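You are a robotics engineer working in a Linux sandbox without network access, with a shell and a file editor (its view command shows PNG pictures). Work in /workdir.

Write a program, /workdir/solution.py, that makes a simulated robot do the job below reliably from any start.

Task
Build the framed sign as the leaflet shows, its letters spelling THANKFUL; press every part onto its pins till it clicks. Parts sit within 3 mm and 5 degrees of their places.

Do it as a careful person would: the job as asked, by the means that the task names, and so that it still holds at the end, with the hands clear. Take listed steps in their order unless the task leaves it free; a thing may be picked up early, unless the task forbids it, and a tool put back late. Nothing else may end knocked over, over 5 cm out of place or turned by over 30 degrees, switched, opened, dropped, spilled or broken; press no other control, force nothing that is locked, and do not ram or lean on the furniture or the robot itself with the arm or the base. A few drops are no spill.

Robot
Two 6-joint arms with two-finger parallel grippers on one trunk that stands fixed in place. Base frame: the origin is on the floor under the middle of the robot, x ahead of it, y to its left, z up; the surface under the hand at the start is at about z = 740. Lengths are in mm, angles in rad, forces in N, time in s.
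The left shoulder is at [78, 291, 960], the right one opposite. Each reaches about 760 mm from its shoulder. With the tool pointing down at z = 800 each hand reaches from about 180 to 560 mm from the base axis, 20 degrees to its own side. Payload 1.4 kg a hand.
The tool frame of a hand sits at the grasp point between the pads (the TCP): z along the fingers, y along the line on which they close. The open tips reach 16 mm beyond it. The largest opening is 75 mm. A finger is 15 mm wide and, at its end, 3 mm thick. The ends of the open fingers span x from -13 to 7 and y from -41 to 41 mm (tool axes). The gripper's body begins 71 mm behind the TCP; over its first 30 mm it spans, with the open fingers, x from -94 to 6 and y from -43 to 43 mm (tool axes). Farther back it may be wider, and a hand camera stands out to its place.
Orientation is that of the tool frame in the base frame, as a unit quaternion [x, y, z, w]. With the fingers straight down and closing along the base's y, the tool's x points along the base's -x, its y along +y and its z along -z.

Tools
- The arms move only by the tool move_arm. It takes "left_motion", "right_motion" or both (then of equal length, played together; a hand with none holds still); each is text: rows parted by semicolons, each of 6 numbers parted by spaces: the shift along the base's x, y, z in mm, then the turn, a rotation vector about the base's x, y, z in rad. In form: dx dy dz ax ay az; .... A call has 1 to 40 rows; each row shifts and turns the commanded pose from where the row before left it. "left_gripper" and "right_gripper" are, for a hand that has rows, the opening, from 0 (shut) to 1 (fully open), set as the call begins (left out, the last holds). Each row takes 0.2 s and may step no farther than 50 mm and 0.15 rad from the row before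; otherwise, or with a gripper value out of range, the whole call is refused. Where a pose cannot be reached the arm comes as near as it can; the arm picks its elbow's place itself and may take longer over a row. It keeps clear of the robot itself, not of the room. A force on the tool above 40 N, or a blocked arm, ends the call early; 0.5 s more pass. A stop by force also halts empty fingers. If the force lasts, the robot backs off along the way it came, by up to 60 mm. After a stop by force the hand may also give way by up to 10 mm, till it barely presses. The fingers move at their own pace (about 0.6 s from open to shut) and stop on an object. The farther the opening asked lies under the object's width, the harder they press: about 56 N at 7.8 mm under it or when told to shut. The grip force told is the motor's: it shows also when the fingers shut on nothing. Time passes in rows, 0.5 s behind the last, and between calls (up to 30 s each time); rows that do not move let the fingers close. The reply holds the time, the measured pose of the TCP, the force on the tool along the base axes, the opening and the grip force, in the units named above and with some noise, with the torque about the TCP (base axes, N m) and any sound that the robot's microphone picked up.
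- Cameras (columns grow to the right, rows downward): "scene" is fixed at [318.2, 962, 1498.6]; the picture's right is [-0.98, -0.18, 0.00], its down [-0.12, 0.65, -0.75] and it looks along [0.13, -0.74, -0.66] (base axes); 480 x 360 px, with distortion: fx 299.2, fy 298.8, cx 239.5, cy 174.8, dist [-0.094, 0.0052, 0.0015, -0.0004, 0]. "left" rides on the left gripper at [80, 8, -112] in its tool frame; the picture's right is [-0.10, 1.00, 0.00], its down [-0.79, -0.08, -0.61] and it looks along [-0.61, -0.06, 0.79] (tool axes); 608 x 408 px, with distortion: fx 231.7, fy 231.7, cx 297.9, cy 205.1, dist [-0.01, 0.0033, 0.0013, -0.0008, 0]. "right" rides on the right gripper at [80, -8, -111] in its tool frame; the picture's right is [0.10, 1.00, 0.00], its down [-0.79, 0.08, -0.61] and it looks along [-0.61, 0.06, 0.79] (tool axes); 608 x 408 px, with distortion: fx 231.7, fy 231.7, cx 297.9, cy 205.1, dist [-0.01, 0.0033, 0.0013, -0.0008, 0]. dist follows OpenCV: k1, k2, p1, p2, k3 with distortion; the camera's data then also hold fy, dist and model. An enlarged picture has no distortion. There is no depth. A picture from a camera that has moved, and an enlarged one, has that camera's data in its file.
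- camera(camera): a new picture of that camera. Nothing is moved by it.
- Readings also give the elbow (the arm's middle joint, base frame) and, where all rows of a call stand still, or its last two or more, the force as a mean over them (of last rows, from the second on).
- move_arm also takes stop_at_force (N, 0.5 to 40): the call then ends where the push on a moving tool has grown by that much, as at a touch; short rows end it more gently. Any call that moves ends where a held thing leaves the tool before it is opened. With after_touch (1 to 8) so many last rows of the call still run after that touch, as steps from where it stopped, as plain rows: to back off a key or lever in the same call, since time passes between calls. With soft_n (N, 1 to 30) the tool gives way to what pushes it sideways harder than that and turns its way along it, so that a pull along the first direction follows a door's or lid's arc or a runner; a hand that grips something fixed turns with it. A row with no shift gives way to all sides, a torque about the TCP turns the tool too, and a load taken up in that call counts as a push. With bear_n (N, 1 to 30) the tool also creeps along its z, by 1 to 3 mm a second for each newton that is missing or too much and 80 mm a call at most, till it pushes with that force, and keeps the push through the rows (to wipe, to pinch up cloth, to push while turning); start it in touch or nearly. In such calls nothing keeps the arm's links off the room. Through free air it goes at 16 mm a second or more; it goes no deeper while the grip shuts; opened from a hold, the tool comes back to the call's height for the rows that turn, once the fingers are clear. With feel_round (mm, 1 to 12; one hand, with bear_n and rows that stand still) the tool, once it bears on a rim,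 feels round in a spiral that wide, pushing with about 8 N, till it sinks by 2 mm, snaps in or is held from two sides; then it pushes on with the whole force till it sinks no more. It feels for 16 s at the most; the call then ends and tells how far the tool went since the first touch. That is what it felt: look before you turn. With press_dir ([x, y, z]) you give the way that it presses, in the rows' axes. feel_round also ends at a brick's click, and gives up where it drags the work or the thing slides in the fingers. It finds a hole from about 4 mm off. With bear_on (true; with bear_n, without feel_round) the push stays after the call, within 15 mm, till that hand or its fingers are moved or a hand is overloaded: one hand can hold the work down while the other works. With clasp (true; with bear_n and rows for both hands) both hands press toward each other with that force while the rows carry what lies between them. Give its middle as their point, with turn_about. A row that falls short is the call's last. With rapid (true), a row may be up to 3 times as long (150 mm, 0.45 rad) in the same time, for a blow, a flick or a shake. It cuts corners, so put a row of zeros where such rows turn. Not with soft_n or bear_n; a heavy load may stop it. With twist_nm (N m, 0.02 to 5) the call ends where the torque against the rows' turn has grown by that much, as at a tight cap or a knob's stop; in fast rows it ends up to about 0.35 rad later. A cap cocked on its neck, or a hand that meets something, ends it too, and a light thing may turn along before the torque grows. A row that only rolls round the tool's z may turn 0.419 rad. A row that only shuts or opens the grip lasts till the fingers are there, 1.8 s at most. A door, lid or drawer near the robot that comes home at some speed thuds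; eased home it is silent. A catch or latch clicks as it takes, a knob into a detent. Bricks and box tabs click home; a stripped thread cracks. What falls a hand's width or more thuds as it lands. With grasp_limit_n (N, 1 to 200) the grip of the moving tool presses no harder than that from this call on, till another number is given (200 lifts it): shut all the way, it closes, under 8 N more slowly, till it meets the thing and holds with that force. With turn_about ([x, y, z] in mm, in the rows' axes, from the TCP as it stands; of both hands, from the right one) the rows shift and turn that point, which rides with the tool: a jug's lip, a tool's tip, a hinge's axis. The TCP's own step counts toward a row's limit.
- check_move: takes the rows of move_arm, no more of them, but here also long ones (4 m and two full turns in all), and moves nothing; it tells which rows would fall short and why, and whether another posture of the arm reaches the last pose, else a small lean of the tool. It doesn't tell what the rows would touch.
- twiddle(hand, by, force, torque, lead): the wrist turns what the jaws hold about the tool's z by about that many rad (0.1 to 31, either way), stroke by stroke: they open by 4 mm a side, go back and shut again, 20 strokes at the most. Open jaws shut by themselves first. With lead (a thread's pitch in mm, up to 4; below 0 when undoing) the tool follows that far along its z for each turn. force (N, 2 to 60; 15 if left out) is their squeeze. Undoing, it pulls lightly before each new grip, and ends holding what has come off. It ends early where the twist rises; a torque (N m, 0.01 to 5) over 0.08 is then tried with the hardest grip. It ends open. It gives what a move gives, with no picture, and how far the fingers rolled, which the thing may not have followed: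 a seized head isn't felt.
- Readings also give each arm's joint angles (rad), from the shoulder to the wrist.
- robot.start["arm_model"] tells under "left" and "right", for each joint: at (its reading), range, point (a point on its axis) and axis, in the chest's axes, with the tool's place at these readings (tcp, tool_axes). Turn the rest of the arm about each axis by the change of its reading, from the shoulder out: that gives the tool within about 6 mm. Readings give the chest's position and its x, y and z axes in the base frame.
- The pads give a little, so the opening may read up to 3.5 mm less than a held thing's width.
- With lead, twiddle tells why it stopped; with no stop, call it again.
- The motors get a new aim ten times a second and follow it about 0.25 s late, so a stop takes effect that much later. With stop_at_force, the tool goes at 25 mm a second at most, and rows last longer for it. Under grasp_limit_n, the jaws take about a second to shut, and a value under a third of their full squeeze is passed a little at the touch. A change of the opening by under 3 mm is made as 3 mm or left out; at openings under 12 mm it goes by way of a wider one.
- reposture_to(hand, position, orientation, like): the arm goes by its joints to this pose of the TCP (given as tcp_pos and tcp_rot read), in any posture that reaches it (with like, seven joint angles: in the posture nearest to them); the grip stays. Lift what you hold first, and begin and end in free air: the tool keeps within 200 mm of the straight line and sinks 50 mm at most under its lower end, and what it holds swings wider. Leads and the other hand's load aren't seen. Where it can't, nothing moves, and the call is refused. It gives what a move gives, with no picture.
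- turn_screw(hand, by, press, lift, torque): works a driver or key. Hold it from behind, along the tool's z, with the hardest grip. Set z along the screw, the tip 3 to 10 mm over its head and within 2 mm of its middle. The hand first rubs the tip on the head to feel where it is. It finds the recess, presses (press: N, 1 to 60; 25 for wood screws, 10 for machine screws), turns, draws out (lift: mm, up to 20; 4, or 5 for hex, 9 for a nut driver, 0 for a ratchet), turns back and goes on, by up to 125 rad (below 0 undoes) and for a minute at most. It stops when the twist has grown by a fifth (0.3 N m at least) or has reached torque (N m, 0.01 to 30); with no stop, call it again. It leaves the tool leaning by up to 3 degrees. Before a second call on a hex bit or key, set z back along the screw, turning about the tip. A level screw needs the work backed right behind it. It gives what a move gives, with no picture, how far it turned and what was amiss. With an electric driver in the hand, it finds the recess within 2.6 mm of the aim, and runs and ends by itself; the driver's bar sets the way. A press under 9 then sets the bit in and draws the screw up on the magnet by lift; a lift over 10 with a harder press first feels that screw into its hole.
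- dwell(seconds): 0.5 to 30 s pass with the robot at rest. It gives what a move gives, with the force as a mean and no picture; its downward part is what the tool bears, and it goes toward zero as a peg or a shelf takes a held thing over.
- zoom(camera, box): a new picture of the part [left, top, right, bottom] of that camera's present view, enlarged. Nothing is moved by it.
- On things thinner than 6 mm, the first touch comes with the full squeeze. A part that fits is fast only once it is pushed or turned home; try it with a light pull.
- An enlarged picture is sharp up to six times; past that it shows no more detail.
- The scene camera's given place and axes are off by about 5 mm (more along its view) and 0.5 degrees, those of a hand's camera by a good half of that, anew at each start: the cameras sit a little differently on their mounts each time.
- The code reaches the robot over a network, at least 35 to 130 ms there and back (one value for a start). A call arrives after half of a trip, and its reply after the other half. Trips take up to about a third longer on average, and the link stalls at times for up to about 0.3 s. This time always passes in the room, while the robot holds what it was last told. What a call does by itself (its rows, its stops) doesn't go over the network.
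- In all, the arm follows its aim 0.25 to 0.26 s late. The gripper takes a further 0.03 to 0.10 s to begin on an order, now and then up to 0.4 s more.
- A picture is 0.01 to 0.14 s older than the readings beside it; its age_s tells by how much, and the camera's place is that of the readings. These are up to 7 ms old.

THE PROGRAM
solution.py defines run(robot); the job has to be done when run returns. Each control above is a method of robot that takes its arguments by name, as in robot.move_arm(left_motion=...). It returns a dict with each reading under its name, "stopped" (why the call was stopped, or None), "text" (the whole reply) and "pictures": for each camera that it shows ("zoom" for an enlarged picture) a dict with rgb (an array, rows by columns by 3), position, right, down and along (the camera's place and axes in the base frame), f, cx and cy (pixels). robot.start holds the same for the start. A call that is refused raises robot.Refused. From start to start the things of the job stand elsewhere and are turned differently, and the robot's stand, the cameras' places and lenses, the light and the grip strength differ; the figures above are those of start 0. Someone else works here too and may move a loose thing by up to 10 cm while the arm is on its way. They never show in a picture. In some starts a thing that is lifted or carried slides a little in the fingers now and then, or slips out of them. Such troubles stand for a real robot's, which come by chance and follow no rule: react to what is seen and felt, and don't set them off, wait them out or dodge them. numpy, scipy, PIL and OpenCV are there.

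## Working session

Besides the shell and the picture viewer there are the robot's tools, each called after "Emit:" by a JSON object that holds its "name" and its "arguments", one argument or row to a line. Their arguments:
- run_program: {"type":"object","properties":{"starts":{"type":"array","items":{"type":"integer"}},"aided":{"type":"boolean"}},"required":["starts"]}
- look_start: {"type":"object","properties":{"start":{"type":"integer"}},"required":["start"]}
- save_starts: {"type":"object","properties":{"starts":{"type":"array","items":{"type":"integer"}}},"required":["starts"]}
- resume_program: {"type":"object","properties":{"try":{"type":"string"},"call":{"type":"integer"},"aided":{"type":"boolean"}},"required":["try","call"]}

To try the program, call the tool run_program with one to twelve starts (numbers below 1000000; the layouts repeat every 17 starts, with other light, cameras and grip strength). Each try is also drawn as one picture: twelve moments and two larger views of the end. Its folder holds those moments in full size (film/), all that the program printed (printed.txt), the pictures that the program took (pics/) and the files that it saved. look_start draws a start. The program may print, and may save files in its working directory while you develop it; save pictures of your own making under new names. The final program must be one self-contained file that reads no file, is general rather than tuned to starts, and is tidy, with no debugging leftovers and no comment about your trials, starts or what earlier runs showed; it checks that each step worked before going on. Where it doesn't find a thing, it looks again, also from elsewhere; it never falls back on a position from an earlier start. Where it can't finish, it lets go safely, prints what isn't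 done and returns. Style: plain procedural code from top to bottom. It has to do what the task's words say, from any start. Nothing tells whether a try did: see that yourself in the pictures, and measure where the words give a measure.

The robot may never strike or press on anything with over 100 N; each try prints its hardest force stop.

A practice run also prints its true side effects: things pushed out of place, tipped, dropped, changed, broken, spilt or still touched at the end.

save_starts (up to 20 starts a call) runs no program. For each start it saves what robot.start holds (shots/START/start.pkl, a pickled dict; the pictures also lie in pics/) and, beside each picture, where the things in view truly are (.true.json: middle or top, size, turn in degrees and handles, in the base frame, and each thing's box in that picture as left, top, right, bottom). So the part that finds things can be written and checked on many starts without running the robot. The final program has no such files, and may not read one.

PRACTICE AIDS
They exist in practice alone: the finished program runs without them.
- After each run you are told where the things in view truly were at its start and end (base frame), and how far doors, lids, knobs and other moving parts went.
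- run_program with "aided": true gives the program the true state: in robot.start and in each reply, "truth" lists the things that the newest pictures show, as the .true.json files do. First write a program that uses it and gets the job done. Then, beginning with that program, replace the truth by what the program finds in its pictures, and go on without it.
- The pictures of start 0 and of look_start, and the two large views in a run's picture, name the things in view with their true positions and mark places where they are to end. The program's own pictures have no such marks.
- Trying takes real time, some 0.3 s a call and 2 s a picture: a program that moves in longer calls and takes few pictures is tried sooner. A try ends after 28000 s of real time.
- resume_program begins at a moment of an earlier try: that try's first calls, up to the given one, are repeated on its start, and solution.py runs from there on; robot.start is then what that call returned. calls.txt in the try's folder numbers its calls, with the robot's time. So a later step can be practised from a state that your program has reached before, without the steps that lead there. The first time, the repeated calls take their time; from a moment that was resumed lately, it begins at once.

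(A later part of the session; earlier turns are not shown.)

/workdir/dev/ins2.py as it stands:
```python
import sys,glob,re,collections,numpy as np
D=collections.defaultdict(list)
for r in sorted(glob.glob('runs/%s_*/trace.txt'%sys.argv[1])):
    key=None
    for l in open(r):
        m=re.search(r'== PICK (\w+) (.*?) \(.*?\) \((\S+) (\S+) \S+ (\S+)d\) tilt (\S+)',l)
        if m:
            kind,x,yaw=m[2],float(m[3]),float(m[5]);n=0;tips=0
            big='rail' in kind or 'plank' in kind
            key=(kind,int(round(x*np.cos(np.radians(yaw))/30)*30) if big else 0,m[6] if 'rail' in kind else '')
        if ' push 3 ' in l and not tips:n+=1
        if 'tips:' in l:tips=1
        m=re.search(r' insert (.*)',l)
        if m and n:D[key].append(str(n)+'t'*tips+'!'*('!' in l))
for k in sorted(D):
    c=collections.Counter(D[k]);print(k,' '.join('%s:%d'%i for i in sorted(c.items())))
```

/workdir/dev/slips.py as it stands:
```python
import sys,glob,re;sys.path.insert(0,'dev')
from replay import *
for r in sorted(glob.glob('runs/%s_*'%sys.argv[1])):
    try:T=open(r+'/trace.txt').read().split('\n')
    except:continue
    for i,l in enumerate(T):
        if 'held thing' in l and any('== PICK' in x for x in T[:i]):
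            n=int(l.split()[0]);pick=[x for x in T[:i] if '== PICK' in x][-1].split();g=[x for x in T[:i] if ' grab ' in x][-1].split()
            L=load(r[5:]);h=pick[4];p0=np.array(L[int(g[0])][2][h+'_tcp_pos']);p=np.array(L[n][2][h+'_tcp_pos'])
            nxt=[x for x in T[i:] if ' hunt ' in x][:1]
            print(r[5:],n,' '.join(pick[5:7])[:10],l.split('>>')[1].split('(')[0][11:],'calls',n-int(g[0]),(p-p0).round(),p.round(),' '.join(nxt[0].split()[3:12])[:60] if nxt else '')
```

```bash
cd /workdir; cat src/i_plan.py src/k_run.py
```

```text
# ---------------------------------------------------------------- planning
# Costs are in rough units of effort and risk; clearing one part out of the way counts about 6.

BOARD_HOME = (333.0, -35.0)
DIRECT_LIMIT = 9.0
chance = np.random.default_rng(1)


def cost_of(plan):
    return plan['cost']


def board_home():
    """Where both arms reach all seats: across the front of the robot, turned the nearer way."""
    return flat(*BOARD_HOME, np.copysign(QUARTER, yaw_of(parts[0]['T'])))


def board_at_home():
    d = offset(parts[0]['T'], board_home())
    return norm(d[:2]) < 15 and abs(d[5]) < .08


def open_seats(kind):
    taken = [part['seat'][:3, 3] for part in seated()]
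    return [T for k, T in SEATS if k == kind and not any(np.allclose(T[:3, 3], p) for p in taken)]


def seating_by_hand(kind, seat):
    """For each hand, the cost of seating the part by each grasp once the board is at home."""
    board = parts[0]['T'] if board_at_home() else board_home()
    return {hand: np.min([cost for _, cost in seat_costs(hand, kind, seat, board)], 0) for hand in HANDS}


def whim(part, shape):
    """Random costs that grow with each failure, so that the next try goes another way."""
    return chance.random(shape) * min(part['failures'], 4) * 1.2


def distance_to_shoulder(T):
    return min(norm(T[:2, 3] - base[:2]) for base in BASE.values())


def clearing_costs(fixed):
    """What it takes to get each part out of the way; the board and the fixed ones must stay."""
    return np.array([0 if part['T'] is None else 1e3 if part is parts[0] or any(part is other for other in fixed)
                     else 6 + max(distance_to_shoulder(part['T']) - 500, 0) / 12 for part in parts])


def plan_direct(part, seat):
    """The cheapest way to take the part from where it lies straight to the seat."""
    best, grasps = dict(cost=np.inf), GRASPS[part['kind']]
    for hand in HANDS:
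        pick, blocked = grip_costs(hand, part, part['T'], grasps)
        for variant, seating in seat_costs(hand, part['kind'], seat, parts[0]['T']):
            cost = np.where(blocked.any(1), np.inf, pick + seating)
            i = (cost + whim(part, len(cost))).argmin()
            if cost[i] < best['cost']:
                best = dict(cost=cost[i], part=part, hand=hand, grasp=one_of(grasps, i), seat=variant)
    return best


def plan_carry(part, grasps, keep_free):
    """How to carry the part to a free spot, if possible one from which it can go straight to its seat."""
    kind, options = part['kind'], []
    shape, seating = SHAPES[kind], seating_by_hand(kind, open_seats(kind)[0])
    spots = flat(*chance.uniform((200, -680, -np.pi), (580, 680, np.pi), (2500 if kind in SMALL else 6000, 3)).T)
    spots = spots[over_table(place(spots, shape['box'][:4] * 1.15)).all(1) & (place(spots, shape['box'])[..., 0].min(1) > 180)]
    spots = spots[~in_the_way(place(spots, shape['cloud']), 11, part).any(1)]
    apart = 45 if part['askew'] else 18
    room = np.stack([place(spots, shape['cloud'][::2] + (x, y, 0)) for x, y in rect(1.4 * apart, 1.4 * apart)], 1)
    spot_cost = in_the_way(room, 11, part).sum((1, 2)) * .7 + ~over_table(room).all((1, 2)) * 2 * part['askew'] \
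        + norm(spots[:, :2, 3] - part['T'][:2, 3]) / 250 + np.array([max(distance_to_shoulder(T) - 360, 0) / 50 for T in spots])
    onward = np.full(len(spots), 12.0)
    for hand, cost in seating.items():
        useful = np.argsort(cost)[:16]
        onward = np.minimum(onward, (reach_cost(hand, spots[:, None] @ GRASPS[kind]['G'][useful]) + cost[useful]).min(1))
    setting = grasps['release'] @ grasps['G']
    for hand in HANDS:
        pick, blocked = grip_costs(hand, part, part['T'], grasps)
        pick = np.where(blocked.any(1), np.inf, pick + grasps['carry'] + whim(part, len(pick)))
        useful = np.argsort(pick)[:16]
        cost = reach_cost(hand, spots[:, None] @ setting[useful]) + pick[useful]
        options += [(c.min() + spot_cost[i] + onward[i], hand, useful[c.argmin()], i) for i, c in enumerate(cost)
                    if np.isfinite(c.min())]
    best = dict(cost=np.inf)
    for cost, hand, j, i in sorted(options):
        if cost > best['cost']:
            break
        if clash([(kind, spots[i])], keep_free, 11):
            continue
        X = gripper_points(spots[i] @ setting[j], grasps['width'][j] + 6)
        cost += room_cost(X) + 1e3 * in_the_way(X, 8, part).any()
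        if cost < min(best['cost'], 100):
            cost += min(access_at(part, spots[i], GRASPS[kind], seating, np.full(len(parts), 20))[0], 12) - onward[i]
        if cost < min(best['cost'], 100):
            best = dict(cost=cost, hand=hand, grasp=one_of(grasps, j), spot=spots[i] @ grasps['release'][j])
    return best


def access_at(part, T, grasps, seating, clearing):
    """Cost of picking the part up if it lay at T, the parts in the way of that, and the room that the gripper needs."""
    best = np.inf, np.zeros(len(parts), bool), np.empty((0, 3))
    for hand in HANDS:
        if norm(T[:2, 3] - BASE[hand][:2]) < 700 + SHAPES[part['kind']]['radius']:
            cost, blocked = grip_costs(hand, part, T, grasps)
            cost = cost + blocked @ clearing + np.minimum(seating[hand], grasps['carry'] + 4)
            i = cost.argmin()
            if cost[i] < best[0]:
                best = cost[i], blocked[i], gripper_points(T @ grasps['G'][i], grasps['opening'][i])
    return best


def fingertip_at(point, yaw, tilt, roll):
    """Tool poses that bring the lowest edge of the shut fingers' tips to the points."""
    T = downward(np.zeros(3), yaw, tilt, roll)
    corners = place(T, [(.8, y, TIP) for y in (-3, 3)])
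    lowest = np.where(corners[..., :1, 2:] < corners[..., 1:, 2:], corners[..., :1, :], corners[..., 1:, :])[..., 0, :]
    return pose(T[..., :3, :3], point - lowest)


def hooks(part, pull):
    """Tool poses with the shut fingers behind an edge or a pin of the part, to draw it along, and their costs."""
    shape, small = SHAPES[part['kind']], part['kind'] in SMALL
    u = pull[:2] @ part['T'][:2, :2]
    rim = along(shape['loops'][0], 4 if small else 8)
    ahead = np.roll(rim, -1, 0) - np.roll(rim, 1, 0)
    rim = rim[(ahead[:, 0] * u[1] - ahead[:, 1] * u[0]) / norm(ahead) > (.65 if small else .88)]
    holds = [(x, y, 0, shape['h']) for x, y in rim]
    holds += [(x - radius * u[0], y - radius * u[1], shape['h'], shape['h'] + height) for x, y, radius, height in shape['pins']]
    holds = np.array(holds).reshape(-1, 4)
    aside = np.abs((holds[:, :2] - shape['centre']) @ (-u[1], u[0])) / (7 if small else 11)
    i, tilt, roll, shallow = (g.ravel() for g in np.meshgrid(
        np.flatnonzero(aside < 2.5 + 3 * min(part['failures'], 3)), [.05, .3, .55, .75, .9, 1.0, 1.06], [-QUARTER, QUARTER], [0, 1]))
    slope = np.tan(tilt + .17)
    depth = np.minimum(holds[i, 3] - holds[i, 2] - 2, np.where(shallow, 4, np.maximum(14 / slope, 6.5)))
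    beyond = depth * slope + np.where(shallow, 1.5, 4)
    points = place(part['T'], np.c_[holds[i, :2] - np.outer(beyond, u), holds[i, 3] - depth])
    return fingertip_at(points, np.arctan2(-pull[1], -pull[0]), tilt, roll), 2 * tilt ** 2 + np.minimum(aside[i] ** 2, 6 + aside[i]) + 4 * shallow


def plan_poke(part):
    """A stroke of the shut fingers that topples or shifts a part that lies askew, to where it may be grasped."""
    kind, count, best = part['kind'], 1500, dict(cost=np.inf)
    X = place(part['T'], faces_of(kind))
    high = X[X[:, 2] > X[:, 2].max() - 6]
    angle, back, depth, tilt, side, roll = chance.uniform((0, 8, 3, 0, -.8, -QUARTER), (7, 35, 9, .9, .8, QUARTER), (count, 6)).T
    pull = np.c_[np.cos(angle), np.sin(angle), 0 * angle]
    points = high[chance.integers(len(high), size=count)] - back[:, None] * pull - np.outer(depth, (0, 0, 1))
    for hand in HANDS:
        away = high[0, :2] - BASE[hand][:2]
        W = fingertip_at(points, np.arctan2(away[1], away[0]) + side, tilt, roll)
        strokes = pose(np.eye(3), np.linspace(0, back + 22, 7)[..., None] * pull) @ W
        cost = reach_cost(hand, strokes, 0).max(0) + tilt + back / 20 - depth / 4 + pull[:, :2] @ away / norm(away) \
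            + 4 * in_the_way(X + 14 * pull[:, None] + (0, 0, 3), -1, part).any(1)
        for i in np.argsort(cost)[:250]:
            G = gripper_points(strokes[:, i], np.zeros(7))
            if cost[i] < best['cost'] and room_cost(G).max() < 1 and not clash([(kind, part['T'])], G[0], 3) \
                    and not in_the_way(G, 3, part).any():
                best = dict(cost=cost[i], blocked=np.zeros(len(parts), bool), way=(back[i] + 14) * pull[i], hand=hand,
                            hook=inv(part['T']) @ W[i])
    return best


def plan_access(part, grasps, seating, fixed):
    """How to get at the part: a stroke that rakes it into reach, if any, and the parts to clear away for that."""
    shape, clearing = SHAPES[part['kind']], clearing_costs(fixed)
    cost, blocked, room = access_at(part, part['T'], grasps, seating, clearing)
    best = dict(cost=cost, blocked=blocked, room=room, way=None)
    if part['askew']:
        return best if cost < 500 and part['failures'] % 4 < 3 else min(plan_poke(part), dict(best, cost=cost + 100), key=cost_of)
    lengths = np.arange(1, 20) * 15.0
    for angle in chance.uniform(0, 1) + np.radians(np.arange(0, 360, 12)):
        pull = np.array([np.cos(angle), np.sin(angle), 0])
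        poses, base_cost = hooks(part, pull)
        for hand in HANDS:
            cost = 2 + base_cost + reach_cost(hand, poses, 0) + whim(part, len(poses))
            W, cost = poses[cost < best['cost']], cost[cost < best['cost']]
            X = gripper_points(W, np.zeros(len(W)))
            in_landing = in_the_way(X, 3, part)
            cost += room_cost(X + (0, 0, 2)) + 1e3 * clash([(part['kind'], part['T'])], X, .5)
            if not (cost + in_landing @ clearing < best['cost']).any():
                continue
            i = (cost + in_landing @ clearing).argmin()
            shifts = pose(np.eye(3), np.outer(lengths, pull))
            bodies = place(shifts @ part['T'], shape['cloud'])
            swept = np.concatenate([bodies, place(shifts, X[i])], 1)
            met = np.logical_or.accumulate(in_the_way(swept, 6, part)) | in_landing[i]
            possible = np.logical_and.accumulate((margin(hand, shifts @ W[i]) > 0) & (bodies[..., 0].min(1) > 180)
                                                 & (room_cost(place(shifts, X[i] + (0, 0, 2))) < 40)
                                                 & (over_table(bodies).mean(1) > .9))
            for k in np.flatnonzero(possible)[1:]:
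                so_far = cost[i] + lengths[k] / 70 + met[k] @ clearing
                if so_far < best['cost']:
                    rest, blocked, room = access_at(part, shifts[k] @ part['T'], grasps, seating, clearing * ~met[k])
                    if so_far + rest < best['cost']:
                        best = dict(cost=so_far + rest, blocked=met[k] | blocked, room=np.vstack([*swept[:k + 1], X[i], room]),
                                    way=(lengths[k] + 8) * pull, hand=hand, hook=inv(part['T']) @ W[i])
    return best


def board_grasps():
    """Grasps to slide the board by: its dowels, and the large parts that are fast on it."""
    sets = [GRASPS['board']] + [dict(GRASPS[part['kind']], G=part['seat'] @ GRASPS[part['kind']]['G'])
                                for part in seated() if part['kind'] in LARGE]
    grasps = {key: np.concatenate([one[key] for one in sets]) for key in sets[0]}
    free = ~clash(items_of(parts[0]), gripper_points(grasps['G'], grasps['opening']), 1.5)
    return one_of(grasps, free)


def plan_slide():
    """The board's way home, the parts that lie in it, and for each hand the grasp that takes it farthest along it."""
    board, home = parts[0], board_home()
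    start, grasps = levelled(board['T']), board_grasps()
    count = int(norm(offset(start, home) * (1, 1, 1, 0, 0, 200)) / 13) + 2
    path = np.array([blend(start, home, s) for s in np.linspace(0, 1, count)])
    swept = place(path[1:], SHAPES['board']['cloud'])
    blocked, holds = in_the_way(swept, 9, board).any(0), {}
    for hand, side in zip(HANDS, (1, -1)):
        W, best = path[:, None] @ grasps['G'], np.inf
        costs = np.where(side * (W[..., 1, 3] - path[:, None, 1, 3]) > 40, reach_cost(hand, W), np.inf)
        for i in np.flatnonzero(costs[:2].max(0) < 8):
            X = gripper_points(W[:, i], grasps['opening'][i])
            crossing = np.maximum(25 - (side * (X[..., 1] - path[:, None, 1, 3])).min(1), 0)
            cost = costs[:, i] + room_cost(X) + crossing / 8 + 10 * (in_the_way(X, 3, board) & ~blocked).any(1)
            steps = np.logical_and.accumulate(cost < 8).sum()
            total = 20 * (count - steps) / count + 2 * (steps < count) + cost[:steps].max(initial=0) + grasps['carry'][i] \
                + whim(board, ())
            if steps > 1 and total < best:
                best, holds[hand] = total, dict(one_of(grasps, i), steps=steps)
    steps = min(hold['steps'] for hold in holds.values()) if len(holds) == 2 else 0
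    return dict(blocked=blocked, room=np.vstack(swept), holds=holds, path=path[:steps])


# ---------------------------------------------------------------- the job

def first_in_the_way(plan, fixed):
    return parts[np.where(plan['blocked'], clearing_costs(fixed), np.inf).argmin()]


def make_way(part, keep_free, fixed):
    """One step toward a better place for the part: clear a neighbour away, rake it nearer, or carry it elsewhere."""
    seating = seating_by_hand(part['kind'], open_seats(part['kind'])[0])
    if fixed or part['askew']:
        seating = dict.fromkeys(HANDS, np.inf)
    grasps = grasps_of(part)
    plan, done = plan_access(part, grasps, seating, fixed), False
    if plan['cost'] < 500 and plan['blocked'].any():
        done = len(fixed) < 5 and make_way(first_in_the_way(plan, fixed), np.vstack([keep_free, plan['room']]), fixed + [part])
    elif plan['cost'] < 500 and plan['way'] is not None:
        done = rake(plan['hand'], part, plan['hook'], plan['way'])
    elif plan['cost'] < 500:
        plan = plan_carry(part, grasps, keep_free)
        load = pick_up(plan['hand'], part, plan['grasp']) if plan['cost'] < np.inf else None
        done = load is not None and put_down(plan['hand'], load, plan['spot'])
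    part['failures'] += not done
    return done


def board_room():
    """Points over the board's home and a margin round it, where nothing is to be set down."""
    return place(board_home(), SHAPES['board']['cloud'] * (1.1, 1.2, 1))


def move_board():
    """One step toward having the board at home."""
    plan = plan_slide()
    if plan['blocked'].any():
        done = make_way(first_in_the_way(plan, []), np.vstack([board_room(), plan['room']]), [parts[0]])
    else:
        done = len(plan['path']) > 1 and slide_board(plan['holds'], plan['path'])
    parts[0]['failures'] += not done


def work_on(step):
    """Fit the parts of one of the leaflet's steps; false if that did not succeed."""
    for _ in range(25 + 12 * len(step)):
        seats = [(kind, seat) for kind, seat in step if any(seat is T for T in open_seats(kind))]
        if not seats:
            press_again(seated()[::-1], len(seated()))
            return clicks() >= len(seated())
        for part in loose_parts():
            if not part['askew']:
                part['T'] = levelled(part['T'])
        find_missing()
        choices = [(part, seat) for kind, seat in seats for part in loose_parts() if part['kind'] == kind]
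        if parts[0]['T'] is None or not choices:
            return False
        askew = [part for part in loose_parts() if part['askew']]
        if askew:
            make_way(askew[0], board_room(), [])
            continue
        if not board_at_home() and parts[0]['failures'] < 8:
            move_board()
            continue
        plan = min((plan_direct(*choice) for choice in choices), key=cost_of)
        if plan['cost'] < DIRECT_LIMIT:
            load = pick_up(plan['hand'], plan['part'], plan['grasp'])
            plan['part']['failures'] += load is None or not insert(plan['hand'], load, plan['seat'])
        else:
            part = min(choices, key=lambda c: distance_to_shoulder(c[0]['T']) + 40 * c[0]['failures'])[0]
            make_way(part, board_room(), [])
    return False


def run(the_robot):
    try:
        if get_ready(the_robot):
            for step in STEPS:
                if not work_on(step):
                    break
    except the_robot.Refused as refusal:
        print('A call was refused:', refusal)
    for hand, arm in arms.items():
        if arm['load'] is not None:
            put_down(hand, arm['load'], arm['load']['origin'])
        park(hand)
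    undone = [part['kind'] for part in parts[1:] if part['seat'] is None]
    if undone:
        print('Not fitted:', ', '.join(undone))
    if clicks() < len(seated()):
        print('A fitted part has come loose again.')
    elif not undone:
        print('The sign is built, and all its parts have clicked home.')
```

```bash
cd /workdir; cat src/j_act.py
```

```text
# ---------------------------------------------------------------- handling

STIFFNESS = np.array([250, 300, 250, 13, 13, 8])
# How far above its seat a part first meets its pins or its neighbours.
ENTRY = {'top plank': 8.5, 'bottom plank': 8.5, 'word plank': 10.0, 'long rail': 11.5, 'short rail': 11.5}


def nudge(hand, d, step=10.0, **options):
    """Shift and turn the command by d."""
    command = arms[hand]['command']
    return send(hand, in_rows([command, moved(command, np.r_[d, 0, 0, 0][:6], command[:3, 3])], step), **options)


def approach(hand, T, step=10.0, **options):
    """Move the command by what the tool lacks to the true pose T, which makes up for the arm's lag."""
    return nudge(hand, offset(arms[hand]['read'], read_pose(hand, T)), step, **options)


def line_up(hand, T, tolerance, span=20.0):
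    """Come down to T slowly, again and again, each time trimmed by the last miss; span weighs the turn."""
    trim = np.zeros(6)
    for _ in range(5):
        goal = read_pose(hand, moved(T, trim, T[:3, 3]))
        above = raised(goal, 5)
        if send(hand, in_rows([arms[hand]['command'], above], 10) + in_rows([above, goal], 2.6))['stopped']:
            break
        miss = offset(tool_pose(hand), T)
        if norm(miss[:2]) + span * abs(miss[5]) < tolerance and abs(miss[2]) < 1.5:
            break
        trim += .75 * np.clip(miss, -6, 6)


def relax(hand):
    send(hand, in_rows([arms[hand]['command'], arms[hand]['read']], 10))


def push(hand, force, idle):
    """Lead the joints so far beyond where they are that the tool pushes straight down; idle is their lead in free air."""
    read = arms[hand]['read']
    q = joints(hand, read)[0]
    nominal, lever = chain(hand, q)
    goal = chain(hand, q + idle - force * lever * .3 / STIFFNESS)[0] @ inv(nominal) @ read
    return send(hand, in_rows([arms[hand]['command'], goal], 3))


def clicks():
    return sum(sound.count('snap') - sound.count('pop') for sound in heard)


def way_out(T):
    """The most upward direction in which the pads slide off what lies between them."""
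    up = (0, 0, 1) - T[2, 1] * T[:3, 1]
    return up / norm(up)


def backed_off(T, distance):
    return pose(np.eye(3), distance * way_out(T)) @ T


def let_go(hand, gap):
    set_gap(hand, gap)
    arms[hand]['load'] = None
    nudge(hand, 38 * way_out(arms[hand]['read']))


def holding(hand, width):
    return max(width - 6, 1.5) < arms[hand]['gap'] < width + 4


def locate(hand, part, spread):
    """Measure the part from where the hand is; if it is not there, forget its place."""
    found = None if part['T'] is None else measure(hand, part, spread)
    if found is None:
        forget(part)
        return False
    part['T'] = found['T']
    return True


def grab(hand, part, grasp):
    """Shut the fingers on the part; false if it was not where it should be or was missed."""
    planned, G = part['T'], grasp['G']
    bring(hand, hover(hand, backed_off(planned @ G, 25), 20), gap=grasp['opening'])
    take_stock(hand)
    if not locate(hand, part, 5):
        return False
    if norm(offset(planned, part['T']) * (1, 1, 0, 0, 0, 60)) > 9:
        cost, blocked = grip_costs(hand, part, part['T'], one_of(grasp, None))
        if cost[0] > DIRECT_LIMIT or blocked.any():
            return False
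    approach(hand, backed_off(part['T'] @ G, 21))
    if not locate(hand, part, 1.5):
        nudge(hand, (0, 0, 25))
        return False
    goal = part['T'] @ G
    approach(hand, backed_off(goal, 6), 8)
    for _ in range(3):
        approach(hand, goal, 4)
        miss = offset(tool_pose(hand), goal)
        if norm(miss[:2]) < 2 and -1.6 < miss[2] < .8:
            break
    if abs(miss[2]) < 3.5:
        set_gap(hand, 0)
    if holding(hand, grasp['width']):
        return True
    let_go(hand, grasp['opening'])
    forget(part)
    return False


def pick_up(hand, part, grasp):
    """Lift the part. Gives the load: the part, its pose in the tool frame, its width, and where it came from."""
    if not grab(hand, part, grasp):
        return None
    load = dict(part=part, held=inv(grasp['G']), width=grasp['width'], origin=levelled(part['T']))
    forget(part)
    arms[hand]['load'] = load
    nudge(hand, (0, 0, 28))
    return load if still_held(hand, load) else None


def still_held(hand, load):
    """Whether the fingers still hold the load; if not, it is to be looked for below them."""
    if holding(hand, load['width']):
        return True
    load['part'].update(last=tool_pose(hand) @ load['held'], fell=True, tumbled=True)
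    let_go(hand, load['width'] + 6)
    return False


def carry_to(hand, load, T):
    """Bring the held part to the pose T."""
    bring(hand, T @ inv(load['held']), load=place(load['held'], SHAPES[load['part']['kind']]['cloud']))
    return still_held(hand, load)


def load_pictures(hand, load, target):
    """An enlarged picture of the held part with its target, and a wide one."""
    kind, tool = load['part']['kind'], tool_pose(hand)
    if kind in SMALL:
        points = np.vstack([place(target, SHAPES[kind]['box'] * 1.6), place(tool @ load['held'], SHAPES[kind]['box'])])
    else:
        points = place(tool, [(x, y, 20) for x in (-70, 85) for y in (-55, 55)])
    return [shoot(hand, points), shoot(hand)]


def measure_load(hand, load, pictures):
    """Find how the part sits in the fingers, where it may have slid; flat sides stay flush with the pads."""
    kind, fits = load['part']['kind'], []
    from_tool = [dict(picture, T=arms[hand]['mount']) for picture in pictures]
    for shift, spin in ((1.5, .02), (4, .08), (10, .25)):
        spread = [shift] * 3 + [spin] * 3 if kind in SMALL else [shift, .8, shift, .012, spin, .012]
        fits.append(fit(solid([(kind, EYE)]), load['held'], spread, from_tool, np.zeros(3)))
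        if certain(fits[-1]):
            break
    found = max(fits, key=merit)
    if convincing(found):
        load['held'] = found['T']
    return convincing(found)


def measure_board(hand, load, seat, pictures, spreads):
    """Find the board in the pictures that show the held part over its seat."""
    board = parts[0]
    model = solid(items_of(board), standing(board) + [(load['part']['kind'], tool_pose(hand) @ load['held'])])
    for spread in spreads:
        found = fit(model, board['T'], [spread] * 3 + [.003 * spread] * 3, pictures, (board['T'] @ seat)[:3, 3])
        if convincing(found):
            board['T'] = found['T']
            return True
    return False


def put_down(hand, load, spot):
    """Set the held part down at the spot; where that leans, the part settles by itself and is to be looked for."""
    part, upright = load['part'], spot[2, 2] > .999 and spot[2, 3] < TABLE + 3
    if not carry_to(hand, load, raised(spot, 35)):
        return False
    if upright:
        measure_load(hand, load, load_pictures(hand, load, spot))
    goal = spot @ inv(load['held'])
    approach(hand, raised(goal, 8))
    approach(hand, raised(goal, -2 * upright), 4)
    if not still_held(hand, load):
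        return False
    T = tool_pose(hand) @ load['held']
    if upright:
        part.update(T=levelled(T), fell=False)
    else:
        part.update(last=T, fell=True)
    relax(hand)
    let_go(hand, load['width'] + 6)
    return True


def press_home(hand, drop, height_of):
    """Go down by drop, then push harder and harder till the part clicks; give up early if it stands high."""
    before = clicks()
    idle = joints(hand, arms[hand]['command'])[0] - joints(hand, arms[hand]['read'])[0]
    nudge(hand, (0, 0, -drop), 3)
    for force in (3, 8, 12, 16, 20, 24, 28):
        if push(hand, force, idle)['stopped'] or clicks() > before or height_of() > 4.8 or arms[hand]['force'][2] > 29:
            break
    push(hand, 0, idle)
    return clicks() > before


def press_with_fingertips(hand, part, wanted):
    """Press on the seated part here and there till as many clicks hold as are wanted."""
    shape, upright = SHAPES[part['kind']], tool_pose(hand)[:3, :3]
    holes, heights = shape['holes'][:, :2], np.outer(np.arange(.5, 20), (0, 0, 1))
    spots = [(38, 0), (-38, 0), (90, 0), (-90, 0)] if part['kind'] in LARGE else [holes.mean(0), *holes, holes.mean(0)]
    for xy in np.array(spots):
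        top = place(parts[0]['T'] @ part['seat'], (*xy, shape['h']))
        top += heights[clash(standing(), (top + heights)[:, None], 0)].max(0, initial=0)
        T = pose(upright, top - upright @ (4, 0, TIP))
        if clicks() < wanted and depth_in(shape, xy) > 2 and margin(hand, raised(T, 25)) > 2:
            go_straight(hand, raised(T, 25), gap=0)
            set_gap(hand, 0)
            line_up(hand, raised(T, 5), 1.5)
            press_home(hand, 5, lambda: 0)
            go_straight(hand, raised(T, 30), 8)


def press_again(suspects, wanted):
    """Press seated parts that may have come loose, till as many clicks hold as are wanted."""
    board = parts[0]
    for part in suspects:
        if clicks() < wanted and board['T'] is not None:
            middle = (board['T'] @ part['seat'])[:3, 3]
            hand = nearer_hand(middle)
            away = middle - BASE[hand]
            bring(hand, downward(middle + (0, 0, 75), np.arctan2(away[1], away[0]), .1), gap=0)
            if locate(hand, board, 4):
                press_with_fingertips(hand, part, wanted)


def insert(hand, load, seat):
    """Set the held part on its pins and press it home. False if it had to be put back, was lost or did not click."""
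    board, part = parts[0], load['part']
    shape, entry = SHAPES[part['kind']], ENTRY.get(part['kind'], 7.5)
    outward = seat[:3, 3] * (1, 1, 0) / max(norm(seat[:2, 3]), 1) * part['kind'].endswith('rail')

    def over_seat(height, aside=np.zeros(3)):
        return board['T'] @ pose(np.eye(3), aside + (0, 0, height)) @ seat

    def height_now():
        T = inv(board['T'] @ seat) @ tool_pose(hand) @ load['held']
        return place(T, shape['box'][:4] * .7)[:, 2].max()

    def look(spreads):
        pictures = load_pictures(hand, load, over_seat(0))
        return measure_load(hand, load, pictures) and measure_board(hand, load, seat, pictures, spreads) \
            and margin(hand, over_seat(entry) @ inv(load['held'])) > -1

    if not carry_to(hand, load, over_seat(50, 4 * outward)):
        return False
    before, since, seen = clicks(), len(heard), look((4, 9))
    for aside in np.array([(0, 0, 0), (0, 0, 0), (1.2, 0, 0), (-1.2, 0, 0), (0, .8, 0), (0, -.8, 0)]):
        if seen:
            approach(hand, over_seat(entry + 10, aside + 1.5 * outward) @ inv(load['held']), 5)
            seen = holding(hand, load['width']) and look((1, 3))
        if not seen:
            break
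        line_up(hand, over_seat(entry + 2.5, aside + .3 * outward) @ inv(load['held']), .6, shape['radius'] * .5)
        if not holding(hand, load['width']):
            break
        if press_home(hand, entry + 2.5, height_now) or holding(hand, load['width']) and height_now() < 3.5:
            let_go(hand, load['width'] + 6)
            part['seat'], where = seat, over_seat(0)
            press_with_fingertips(hand, part, before + 1)
            if any('pop' in sound for sound in heard[since:]):
                press_again(sorted(seated(), key=lambda other: norm(other['seat'][:3, 3] - seat[:3, 3]))[1:4], before + 1)
            if clicks() <= before:
                part.update(seat=None, askew=True, failures=0,
                            T=where @ TURNED_OVER.get(part['kind'], EYE) if part['tumbled'] else where)
            return clicks() > before
        go_straight(hand, over_seat(entry + 20) @ inv(load['held']), 6)
    if still_held(hand, load):
        nudge(hand, (0, 0, 25))
        put_down(hand, load, load['origin'])
        if not seen:
            forget(board)
    return False


def rake(hand, part, hook, way):
    """Draw the part along the table with the shut fingers behind it."""
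    planned = part['T']
    bring(hand, hover(hand, planned @ hook, 35), gap=0)
    take_stock(hand)
    if not locate(hand, part, 5) or norm(offset(planned, part['T']) * (1, 1, 0, 0, 0, 60)) > 14:
        return False
    start = pulled_in(hand, (part['T'] @ hook)[None])[0]
    way = way * min(1, (90 if part['kind'] in SMALL else 150) / norm(way))
    for height in (12, 4, 0):
        approach(hand, raised(start, height), 8)
    approach(hand, pose(np.eye(3), way * (1 + 8 / norm(way)) - (0, 0, 2)) @ start)
    gone = offset(start, tool_pose(hand))[:3] * (1, 1, 0)
    go_straight(hand, pose(np.eye(3), (0, 0, 12) - 5 * way / norm(way)) @ tool_pose(hand))
    nudge(hand, (0, 0, 35))
    if part['askew']:
        forget(part)
        return False
    before = levelled(part['T'])
    part['T'] = pose(np.eye(3), gone * (1 - 5 / max(norm(gone), 5))) @ before
    return not locate(hand, part, 9) or norm(part['T'][:2, 3] - before[:2, 3]) > 12


def slide_board(holds, path):
    """Take the board in both hands, ease it off the table and lead it along the path."""
    board, gripping = parts[0], []
    for hand, hold in holds.items():
        if board['T'] is not None and grab(hand, board, hold):
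            gripping.append(hand)
            arms[hand]['stays'] = True
    if len(gripping) == 2:
        lifts = np.r_[2, 4, np.full(len(path), 4), 2, 0]
        motion = raised(path[[0, 0, *range(len(path)), -1, -1]], lifts) @ inv(path[0])
        play({hand: read_pose(hand, motion @ true_pose(hand, arms[hand]['command'])) for hand in HANDS})
        middle = np.mean([offset(path[-1] @ hold['G'], tool_pose(hand)) for hand, hold in holds.items()], 0)
        board['T'] = levelled(moved(path[-1], middle, path[-1][:3, 3]))
    for hand in gripping:
        let_go(hand, holds[hand]['opening'])
        arms[hand]['stays'] = False
    if len(gripping) == 2:
        locate(gripping[-1], board, 6)
    return len(gripping) == 2
```

```bash
cd /workdir; cat mk.sh; cat dev/full.py; echo ------; cat dev/dbg.py; echo; awk 'length>120{print FILENAME": "FNR": "length}' src/*.py; python -m pyflakes --version 2>&1 | head -1; python dev/slips.py 029; python dev/ins2.py 029
```

```text
#!/bin/bash
# usage: mk.sh dev/test.py [state.pkl]
cd /workdir; cat src/[a-y]_*.py dev/dbg.py $1 > solution.py
if [ -n "$2" ]; then python - "$2" >> solution.py <<'P'
import sys,base64,zlib
print('RESUME=%r'%base64.b64encode(zlib.compress(open(sys.argv[1],'rb').read())))
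P
else echo 'RESUME=None' >> solution.py; fi
python -c "import solution"
def nm(p): return p['kind']
def wrapb(name,before):
    f=globals()[name]
    def g(*a,**k):
        before(*a,**k);return f(*a,**k)
    globals()[name]=g
def er(f): return (f['error']*(1,1,1,57,57,57)) if f and 'error' in f else ''
FITS=[]
_fit=fit
def fit(*a,**k):
    r=_fit(*a,**k);FITS.append((r,a[1],a[3]));del FITS[:-5];return r
def lastfit(name,items,save=False):
    r,guess,pics=FITS[-1]
    if save:overlay(name,pics[0],[(k,r['T']@T) for k,T in items])
    return (*fs(r),'mk',r['marked'],six(offset(guess,r['T'])),er(r))
watch('calibrate_mount',lambda r,h:(h,r,six(offset(arms[h]['told mount'],arms[h]['mount']))))
watch('best_fit',lambda r,*a:fs(r))
watch('take_stock',lambda r,h:(h,[nm(p) for p in missing()],[b.round().astype(int).tolist() for b in r[1]]))
watch('measure',lambda r,h,p,s:(nm(p),r is not None,*lastfit('measure',items_of(p),r is None)))
watch('measure_load',lambda r,h,l,pics:(r,*lastfit('load',[(nm(l['part']),EYE)],not r),'gap %.1f'%arms[h]['gap']))
watch('measure_board',lambda r,h,l,seat,pics,sp:(r,*lastfit('board',items_of(parts[0]),not r),'rel',six(offset(EYE,inv(parts[0]['T']@seat)@tool_pose(h)@l['held']))))
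watch('grab',lambda r,h,p,g:(nm(p),r,'gap %.1f of %.1f'%(arms[h]['gap'],g['width']),six(offset(p['T']@g['G'],tool_pose(h))) if p['T'] is not None else ''))
CUR={}
def rel(h):
    l=CUR.get('load');return six(offset(EYE,inv(parts[0]['T']@CUR['seat'])@tool_pose(h)@l['held'])) if l else ''
watch('push',lambda r,h,F,i:(F,rel(h),arms[h]['force']))
watch('line_up',lambda r,h,T,*a:(six(offset(T,tool_pose(h))),))
wrapb('press_with_fingertips',lambda h,p,w:clicks()<w and say(summ('tips:'+nm(p))))
watch('still_held',lambda r,h,l:(r,'gap %.1f'%arms[h]['gap'])) if 0 else 0
wrapb('insert',lambda h,l,s:CUR.update(load=l,seat=s))
SUM=[]
def summ(s):SUM.append(s);return s
watch('insert',lambda r,h,l,s:(summ(nm(l['part']).upper()+('' if r else '!')),))
watch('put_down',lambda r,h,l,s:(summ('c:'+nm(l['part'])+'!'*(not r)),xyz(s),xyz(l['part']['T'])))
watch('pick_up',lambda r,h,p,g:(summ('nopick:'+nm(p)) if r is None else 'ok',))
watch('rake',lambda r,h,p,hook,way:(summ('r:'+nm(p)+'!'*(not r)),xyz(p['T'])))
watch('slide_board',lambda r,holds,path:(summ('slide'+'!'*(not r)),xyz(path[-1]),xyz(parts[0]['T'])))
wrapb('rake',lambda h,p,hook,way:say('== RAKE',h,nm(p),xyz(p['T']),'tilt %.2f'%np.arccos(-hook[2,2]),xyz(hook),way))
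wrapb('pick_up',lambda h,p,g:say('== PICK',h,nm(p),xyz(p['T']),xyz(g['G']),'tilt %.2f'%np.arccos(-g['G'][2,2]),'up %.2f release %.2f z%.0f open %.0f'%(np.arccos(min(p['T'][2,2],1)),np.arccos(min(g['release'][2,2],1)),g['release'][2,3],g['opening']-g['width']) if p['askew'] else ''))
wrapb('slide_board',lambda holds,path:say('== SLIDE',[xyz(h['G'])+' t%.1f'%np.arccos(-h['G'][2,2]) for h in holds.values()],xyz(path[0]),xyz(path[-1])))
wrapb('board_at_home',lambda:None)
_fm=find_missing
def find_missing(*a):
    r=_fm(*a);checkpoint();return r
def hunted(r,h,p,c):
    f,g,pics=FITS[-1]
    overlay('hunt',pics[0],[(nm(p),p['T'] if p['T'] is not None else f['T'])],standing(p))
    if p['T'] is not None and p['askew']:summ('askew%.0f'%np.degrees(np.arccos(min(p['T'][2,2],1))))
    return nm(p),xyz(p['T']),p['askew'],'up %.2f'%np.arccos(min(p['T'][2,2],1)) if p['T'] is not None else '',[('%.2f'%f['score'],'%.2f'%f['marks'],'%.1f'%np.arccos(min(f['T'][2,2],1))) for f,_,_ in FITS[-4:]]
watch('hunt',hunted)
build=run
DROPS={}
_carry=carry_to
def carry_to(hand,load,T):
    kind=nm(load['part'])
    rng=np.random.default_rng([DB['n'],int(abs(arms[hand]['read'][0,3])*1e3)])
    if rng.random()<DROPS.get('rate',0)*(1+(kind in SMALL)) and not load['part']['tumbled'] and sum('DROP' in s for s in SUM)<DROPS.get('most',3):
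        DROPS[kind]=[(rng.uniform(.25,1),0 if 'plank' in kind else rng.choice([0,0,0,.6,1.2]))]
    if DROPS.get(kind):
        where,lean=DROPS[kind].pop(0)
        here=tool_pose(hand)@load['held']
        D=raised(levelled(blend(here,T,where)),max(56,0))
        D=moved(D,np.r_[0,0,lean*SHAPES[kind]['radius']*.0,(tool_pose(hand)@inv(here)@D)[:3,0]*0],D[:3,3])
        if lean:
            a=rng.uniform(0,6.28);axis=D[:3,0] if kind in LARGE else np.array([np.cos(a),np.sin(a),0])
            D=max((moved(D,np.r_[0,0,15,axis*lean*s],D[:3,3]) for s in(-1,1)),key=lambda D:margin(hand,D@inv(load['held'])))
        _carry(hand,load,D)
        way=(T[:3,3]-here[:3,3])*(1,1,0);way/=norm(way)+1e-9
        say('== DROP',summ('DROP:'+kind),xyz(D),lean)
        send(hand,[pose(np.eye(3),way*s)@arms[hand]['command'] for s in(12,30,45)],load['width']+25)
        return still_held(hand,load)
    return _carry(hand,load,T)
def main(r):
    if RESUME is None:build(r)
    else:
        resume(r)
        for a in arms.values():a['load']=None
        heard[:]=['snap']*len(seated())
        globals()['get_ready']=lambda r:True
        build(r)
def run(r):
    guarded(main,r);print(' '.join(SUM).replace(' plank','').replace(' rail','R').replace(' sprig','S'))
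------

# ================================================================ development aids
import pickle, time, traceback, types
np.set_printoptions(precision=2, suppress=True, linewidth=200)
LOG=[];DB={'n':0,'t':0.,'t0':time.time(),'truth':{},'lines':[]}
LIMITS=[400,700]
class Watchdog(BaseException):pass
def say(*a):
    DB['lines'].append('%d t%.0f '%(DB['n'],DB['t'])+' '.join(('%.2f'%v if isinstance(v,float) else str(v)) for v in a))
    open('trace.txt','a').write(DB['lines'][-1]+'\n')
def spy(real):
    def method(n):
        def f(**k):
            if DB['n']>LIMITS[0] or time.time()-DB['t0']>LIMITS[1]:raise Watchdog()
            r=getattr(real,n)(**k);DB['n']+=1;DB['t']=r.get('t',DB['t'])
            r2=dict(r);r2['pictures']={a:{**p,'rgb':cv2.imencode('.jpg',p['rgb'][:,:,::-1],[1,97,cv2.IMWRITE_JPEG_SAMPLING_FACTOR,cv2.IMWRITE_JPEG_SAMPLING_FACTOR_444])[1]} for a,p in r['pictures'].items()}
            LOG.append((n,k,r2))
            if 'truth' in r:DB['truth']=r['truth']
            if n!='zoom':
                extra=[l for l in r['text'].split('\n') if not l.startswith(('t:','left_','right_','chest','truth','stops so far','left joints allow','right joints allow')) and l.strip()]
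                if extra: say('   >>',' | '.join(extra)[:330])
            return r
        return f
    LOG.append(('start',{},{k:v for k,v in real.start.items()}))
    return types.SimpleNamespace(start=real.start,Refused=real.Refused,**{n:method(n) for n in ('move_arm','zoom','dwell','camera','check_move')})
def watch(name,fmt):
    f=globals()[name]
    def g(*a,**k):
        r=f(*a,**k)
        try:say(name,*fmt(r,*a,**k))
        except Exception as e:say(name,'fmt error',repr(e))
        return r
    globals()[name]=g
def xyz(T): return None if T is None else '(%.1f %.1f %.1f %.1fd)'%(*T[:3,3],np.degrees(yaw_of(T)))
def six(d): return '[%.2f %.2f %.2f | %.2f %.2f %.2f]'%(*d[:3],*np.degrees(d[3:]))
def fs(f): return ('none',) if f is None else (f.get('kind',''),xyz(f['T']),'s%.2f m%.2f n%d'%(f['score'],f['marks'],f['count']),'lead %.2f'%f['lead'] if 'lead' in f else '')
def overlay(name,picture,items,others=()):
    im=np.ascontiguousarray((255*(picture['pixels'][:,:,::-1]/255)**.7).astype(np.uint8));im[picture['mask']]//=2
    S=solid(items,others)(EYE,picture,5.)
    for u,kd in zip(project(picture,S[:,:3])[0],S[:,6]):
        cv2.circle(im,tuple(np.round(u*16).astype(int)),11,[(0,0,255),(0,255,0),(255,0,255),(0,255,255),(0,128,255),(255,255,0)][int(kd)],-1,cv2.LINE_AA,4)
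    cv2.imwrite('o%04d_%s.jpg'%(DB['n'],name),im)
def state(): return dict(parts=parts,arms=arms,table_seen=table_seen,sightings=sightings)
def dump():
    pickle.dump(LOG,open('log.pkl','wb'));pickle.dump(state(),open('state.pkl','wb'))
def guarded(f,real):
    try:f(spy(real))
    except (Exception,Watchdog):
        tb=traceback.format_exc();open('tb.txt','w').write(tb);say(tb[-60:] if 'Watchdog' in tb[-40:] else tb[-700:]);print(DB['lines'][-1])
    dump();import resource;print('real %.0f s cpu %.0f mem %.0f'%(time.time()-DB['t0'],time.process_time(),resource.getrusage(0).ru_maxrss/1e3))
def checkpoint():
    pickle.dump(state(),open('ck%04d.pkl'%DB['n'],'wb'))
def resume(r):
    global robot
    import base64,zlib
    robot=r;s=pickle.loads(zlib.decompress(base64.b64decode(RESUME)))
    for p in s['parts']:
        for k in ('fell','askew','tumbled'):p.setdefault(k,False)
        p.setdefault('failures',0)
        if p['last'] is not None and np.ndim(p['last'])==1:p['last']=np.array([[1,0,0,p['last'][0]],[0,1,0,p['last'][1]],[0,0,1,740],[0,0,0,1.]])
    parts[:]=s['parts'];arms.update(s['arms']);sightings[:]=s['sightings'];table_seen[:]=s['table_seen']
    if 'left_tcp_pos' in r.start:take_readings(r.start)
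def find(kind): return [p for p in parts if p['kind']==kind][0]
def rd(hand,what=''):
    a=arms[hand];say(what,'true',xyz(tool_pose(hand)),'lag',six(offset(a['command'],a['read'])),'F',a['force'],'gap %.1f'%a['gap'])

src/b_kit.py: 73: 124
src/e_move.py: 61: 122
src/e_move.py: 135: 121
src/e_move.py: 137: 124
src/g_find.py: 207: 125
src/g_find.py: 216: 126
src/g_find.py: 291: 121
src/g_find.py: 335: 122
src/g_find.py: 476: 121
src/g_find.py: 536: 130
src/h_hand.py: 8: 129
src/h_hand.py: 16: 129
src/h_hand.py: 108: 137
src/h_hand.py: 131: 121
src/h_hand.py: 152: 133
src/i_plan.py: 69: 127
src/i_plan.py: 74: 128
src/i_plan.py: 78: 121
src/i_plan.py: 131: 128
src/i_plan.py: 135: 133
src/i_plan.py: 140: 146
src/i_plan.py: 148: 129
src/i_plan.py: 172: 130
src/i_plan.py: 198: 127
src/i_plan.py: 228: 123
src/j_act.py: 40: 122
src/j_act.py: 275: 122
src/k_run.py: 17: 127
python3.13: No module named pyflakes
029_start64 386 long rail  row 1  calls 2 [ 1. -0. 29.] [407. 462. 798.] long rail (403.6 522.1 740.0 86.3d) False up 0.00
029_start64 673 A (472.8  row 1  calls 2 [-2.  0. 28.] [ 470. -355.  786.] A (472.5 -346.8 740.0 -42.8d) False up 0.00 [('0.99',
('A', 0, '') 1:10
('F', 0, '') 1:6 2:4
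('H', 0, '') 1:9 3:1
('K', 0, '') 1:8 2:2
('L', 0, '') 1:10
('N', 0, '') 1:8 1t:1 2:1
('T', 0, '') 1:10
('U', 0, '') 1:10
('bottom plank', -30, '') 1:1
('bottom plank', 0, '') 1:4 2:1 3:1
('bottom plank', 30, '') 1:2
('bottom plank', 60, '') 1:1
('heart', 0, '') 1:9 2:1
('left sprig', 0, '') 1:9 2:1
('long rail', -60, '0.20') 1:2
('long rail', -60, '0.40') 1t!:1
('long rail', 60, '0.00') 1:1 2:1
('long rail', 60, '0.20') 1:15 1t:1
('right sprig', 0, '') 1:10
('short rail', 0, '0.00') 1:8
('short rail', 0, '0.20') 1:2
('short rail', 0, '0.40') 1:5 2:1
('short rail', 30, '0.20') 1:3
('short rail', 60, '0.20') 1t:1
('top plank', 0, '') 1:9 2:1
('word plank', 0, '') 1:4 1t:2 2:3
('word plank', 30, '') 1:1
```

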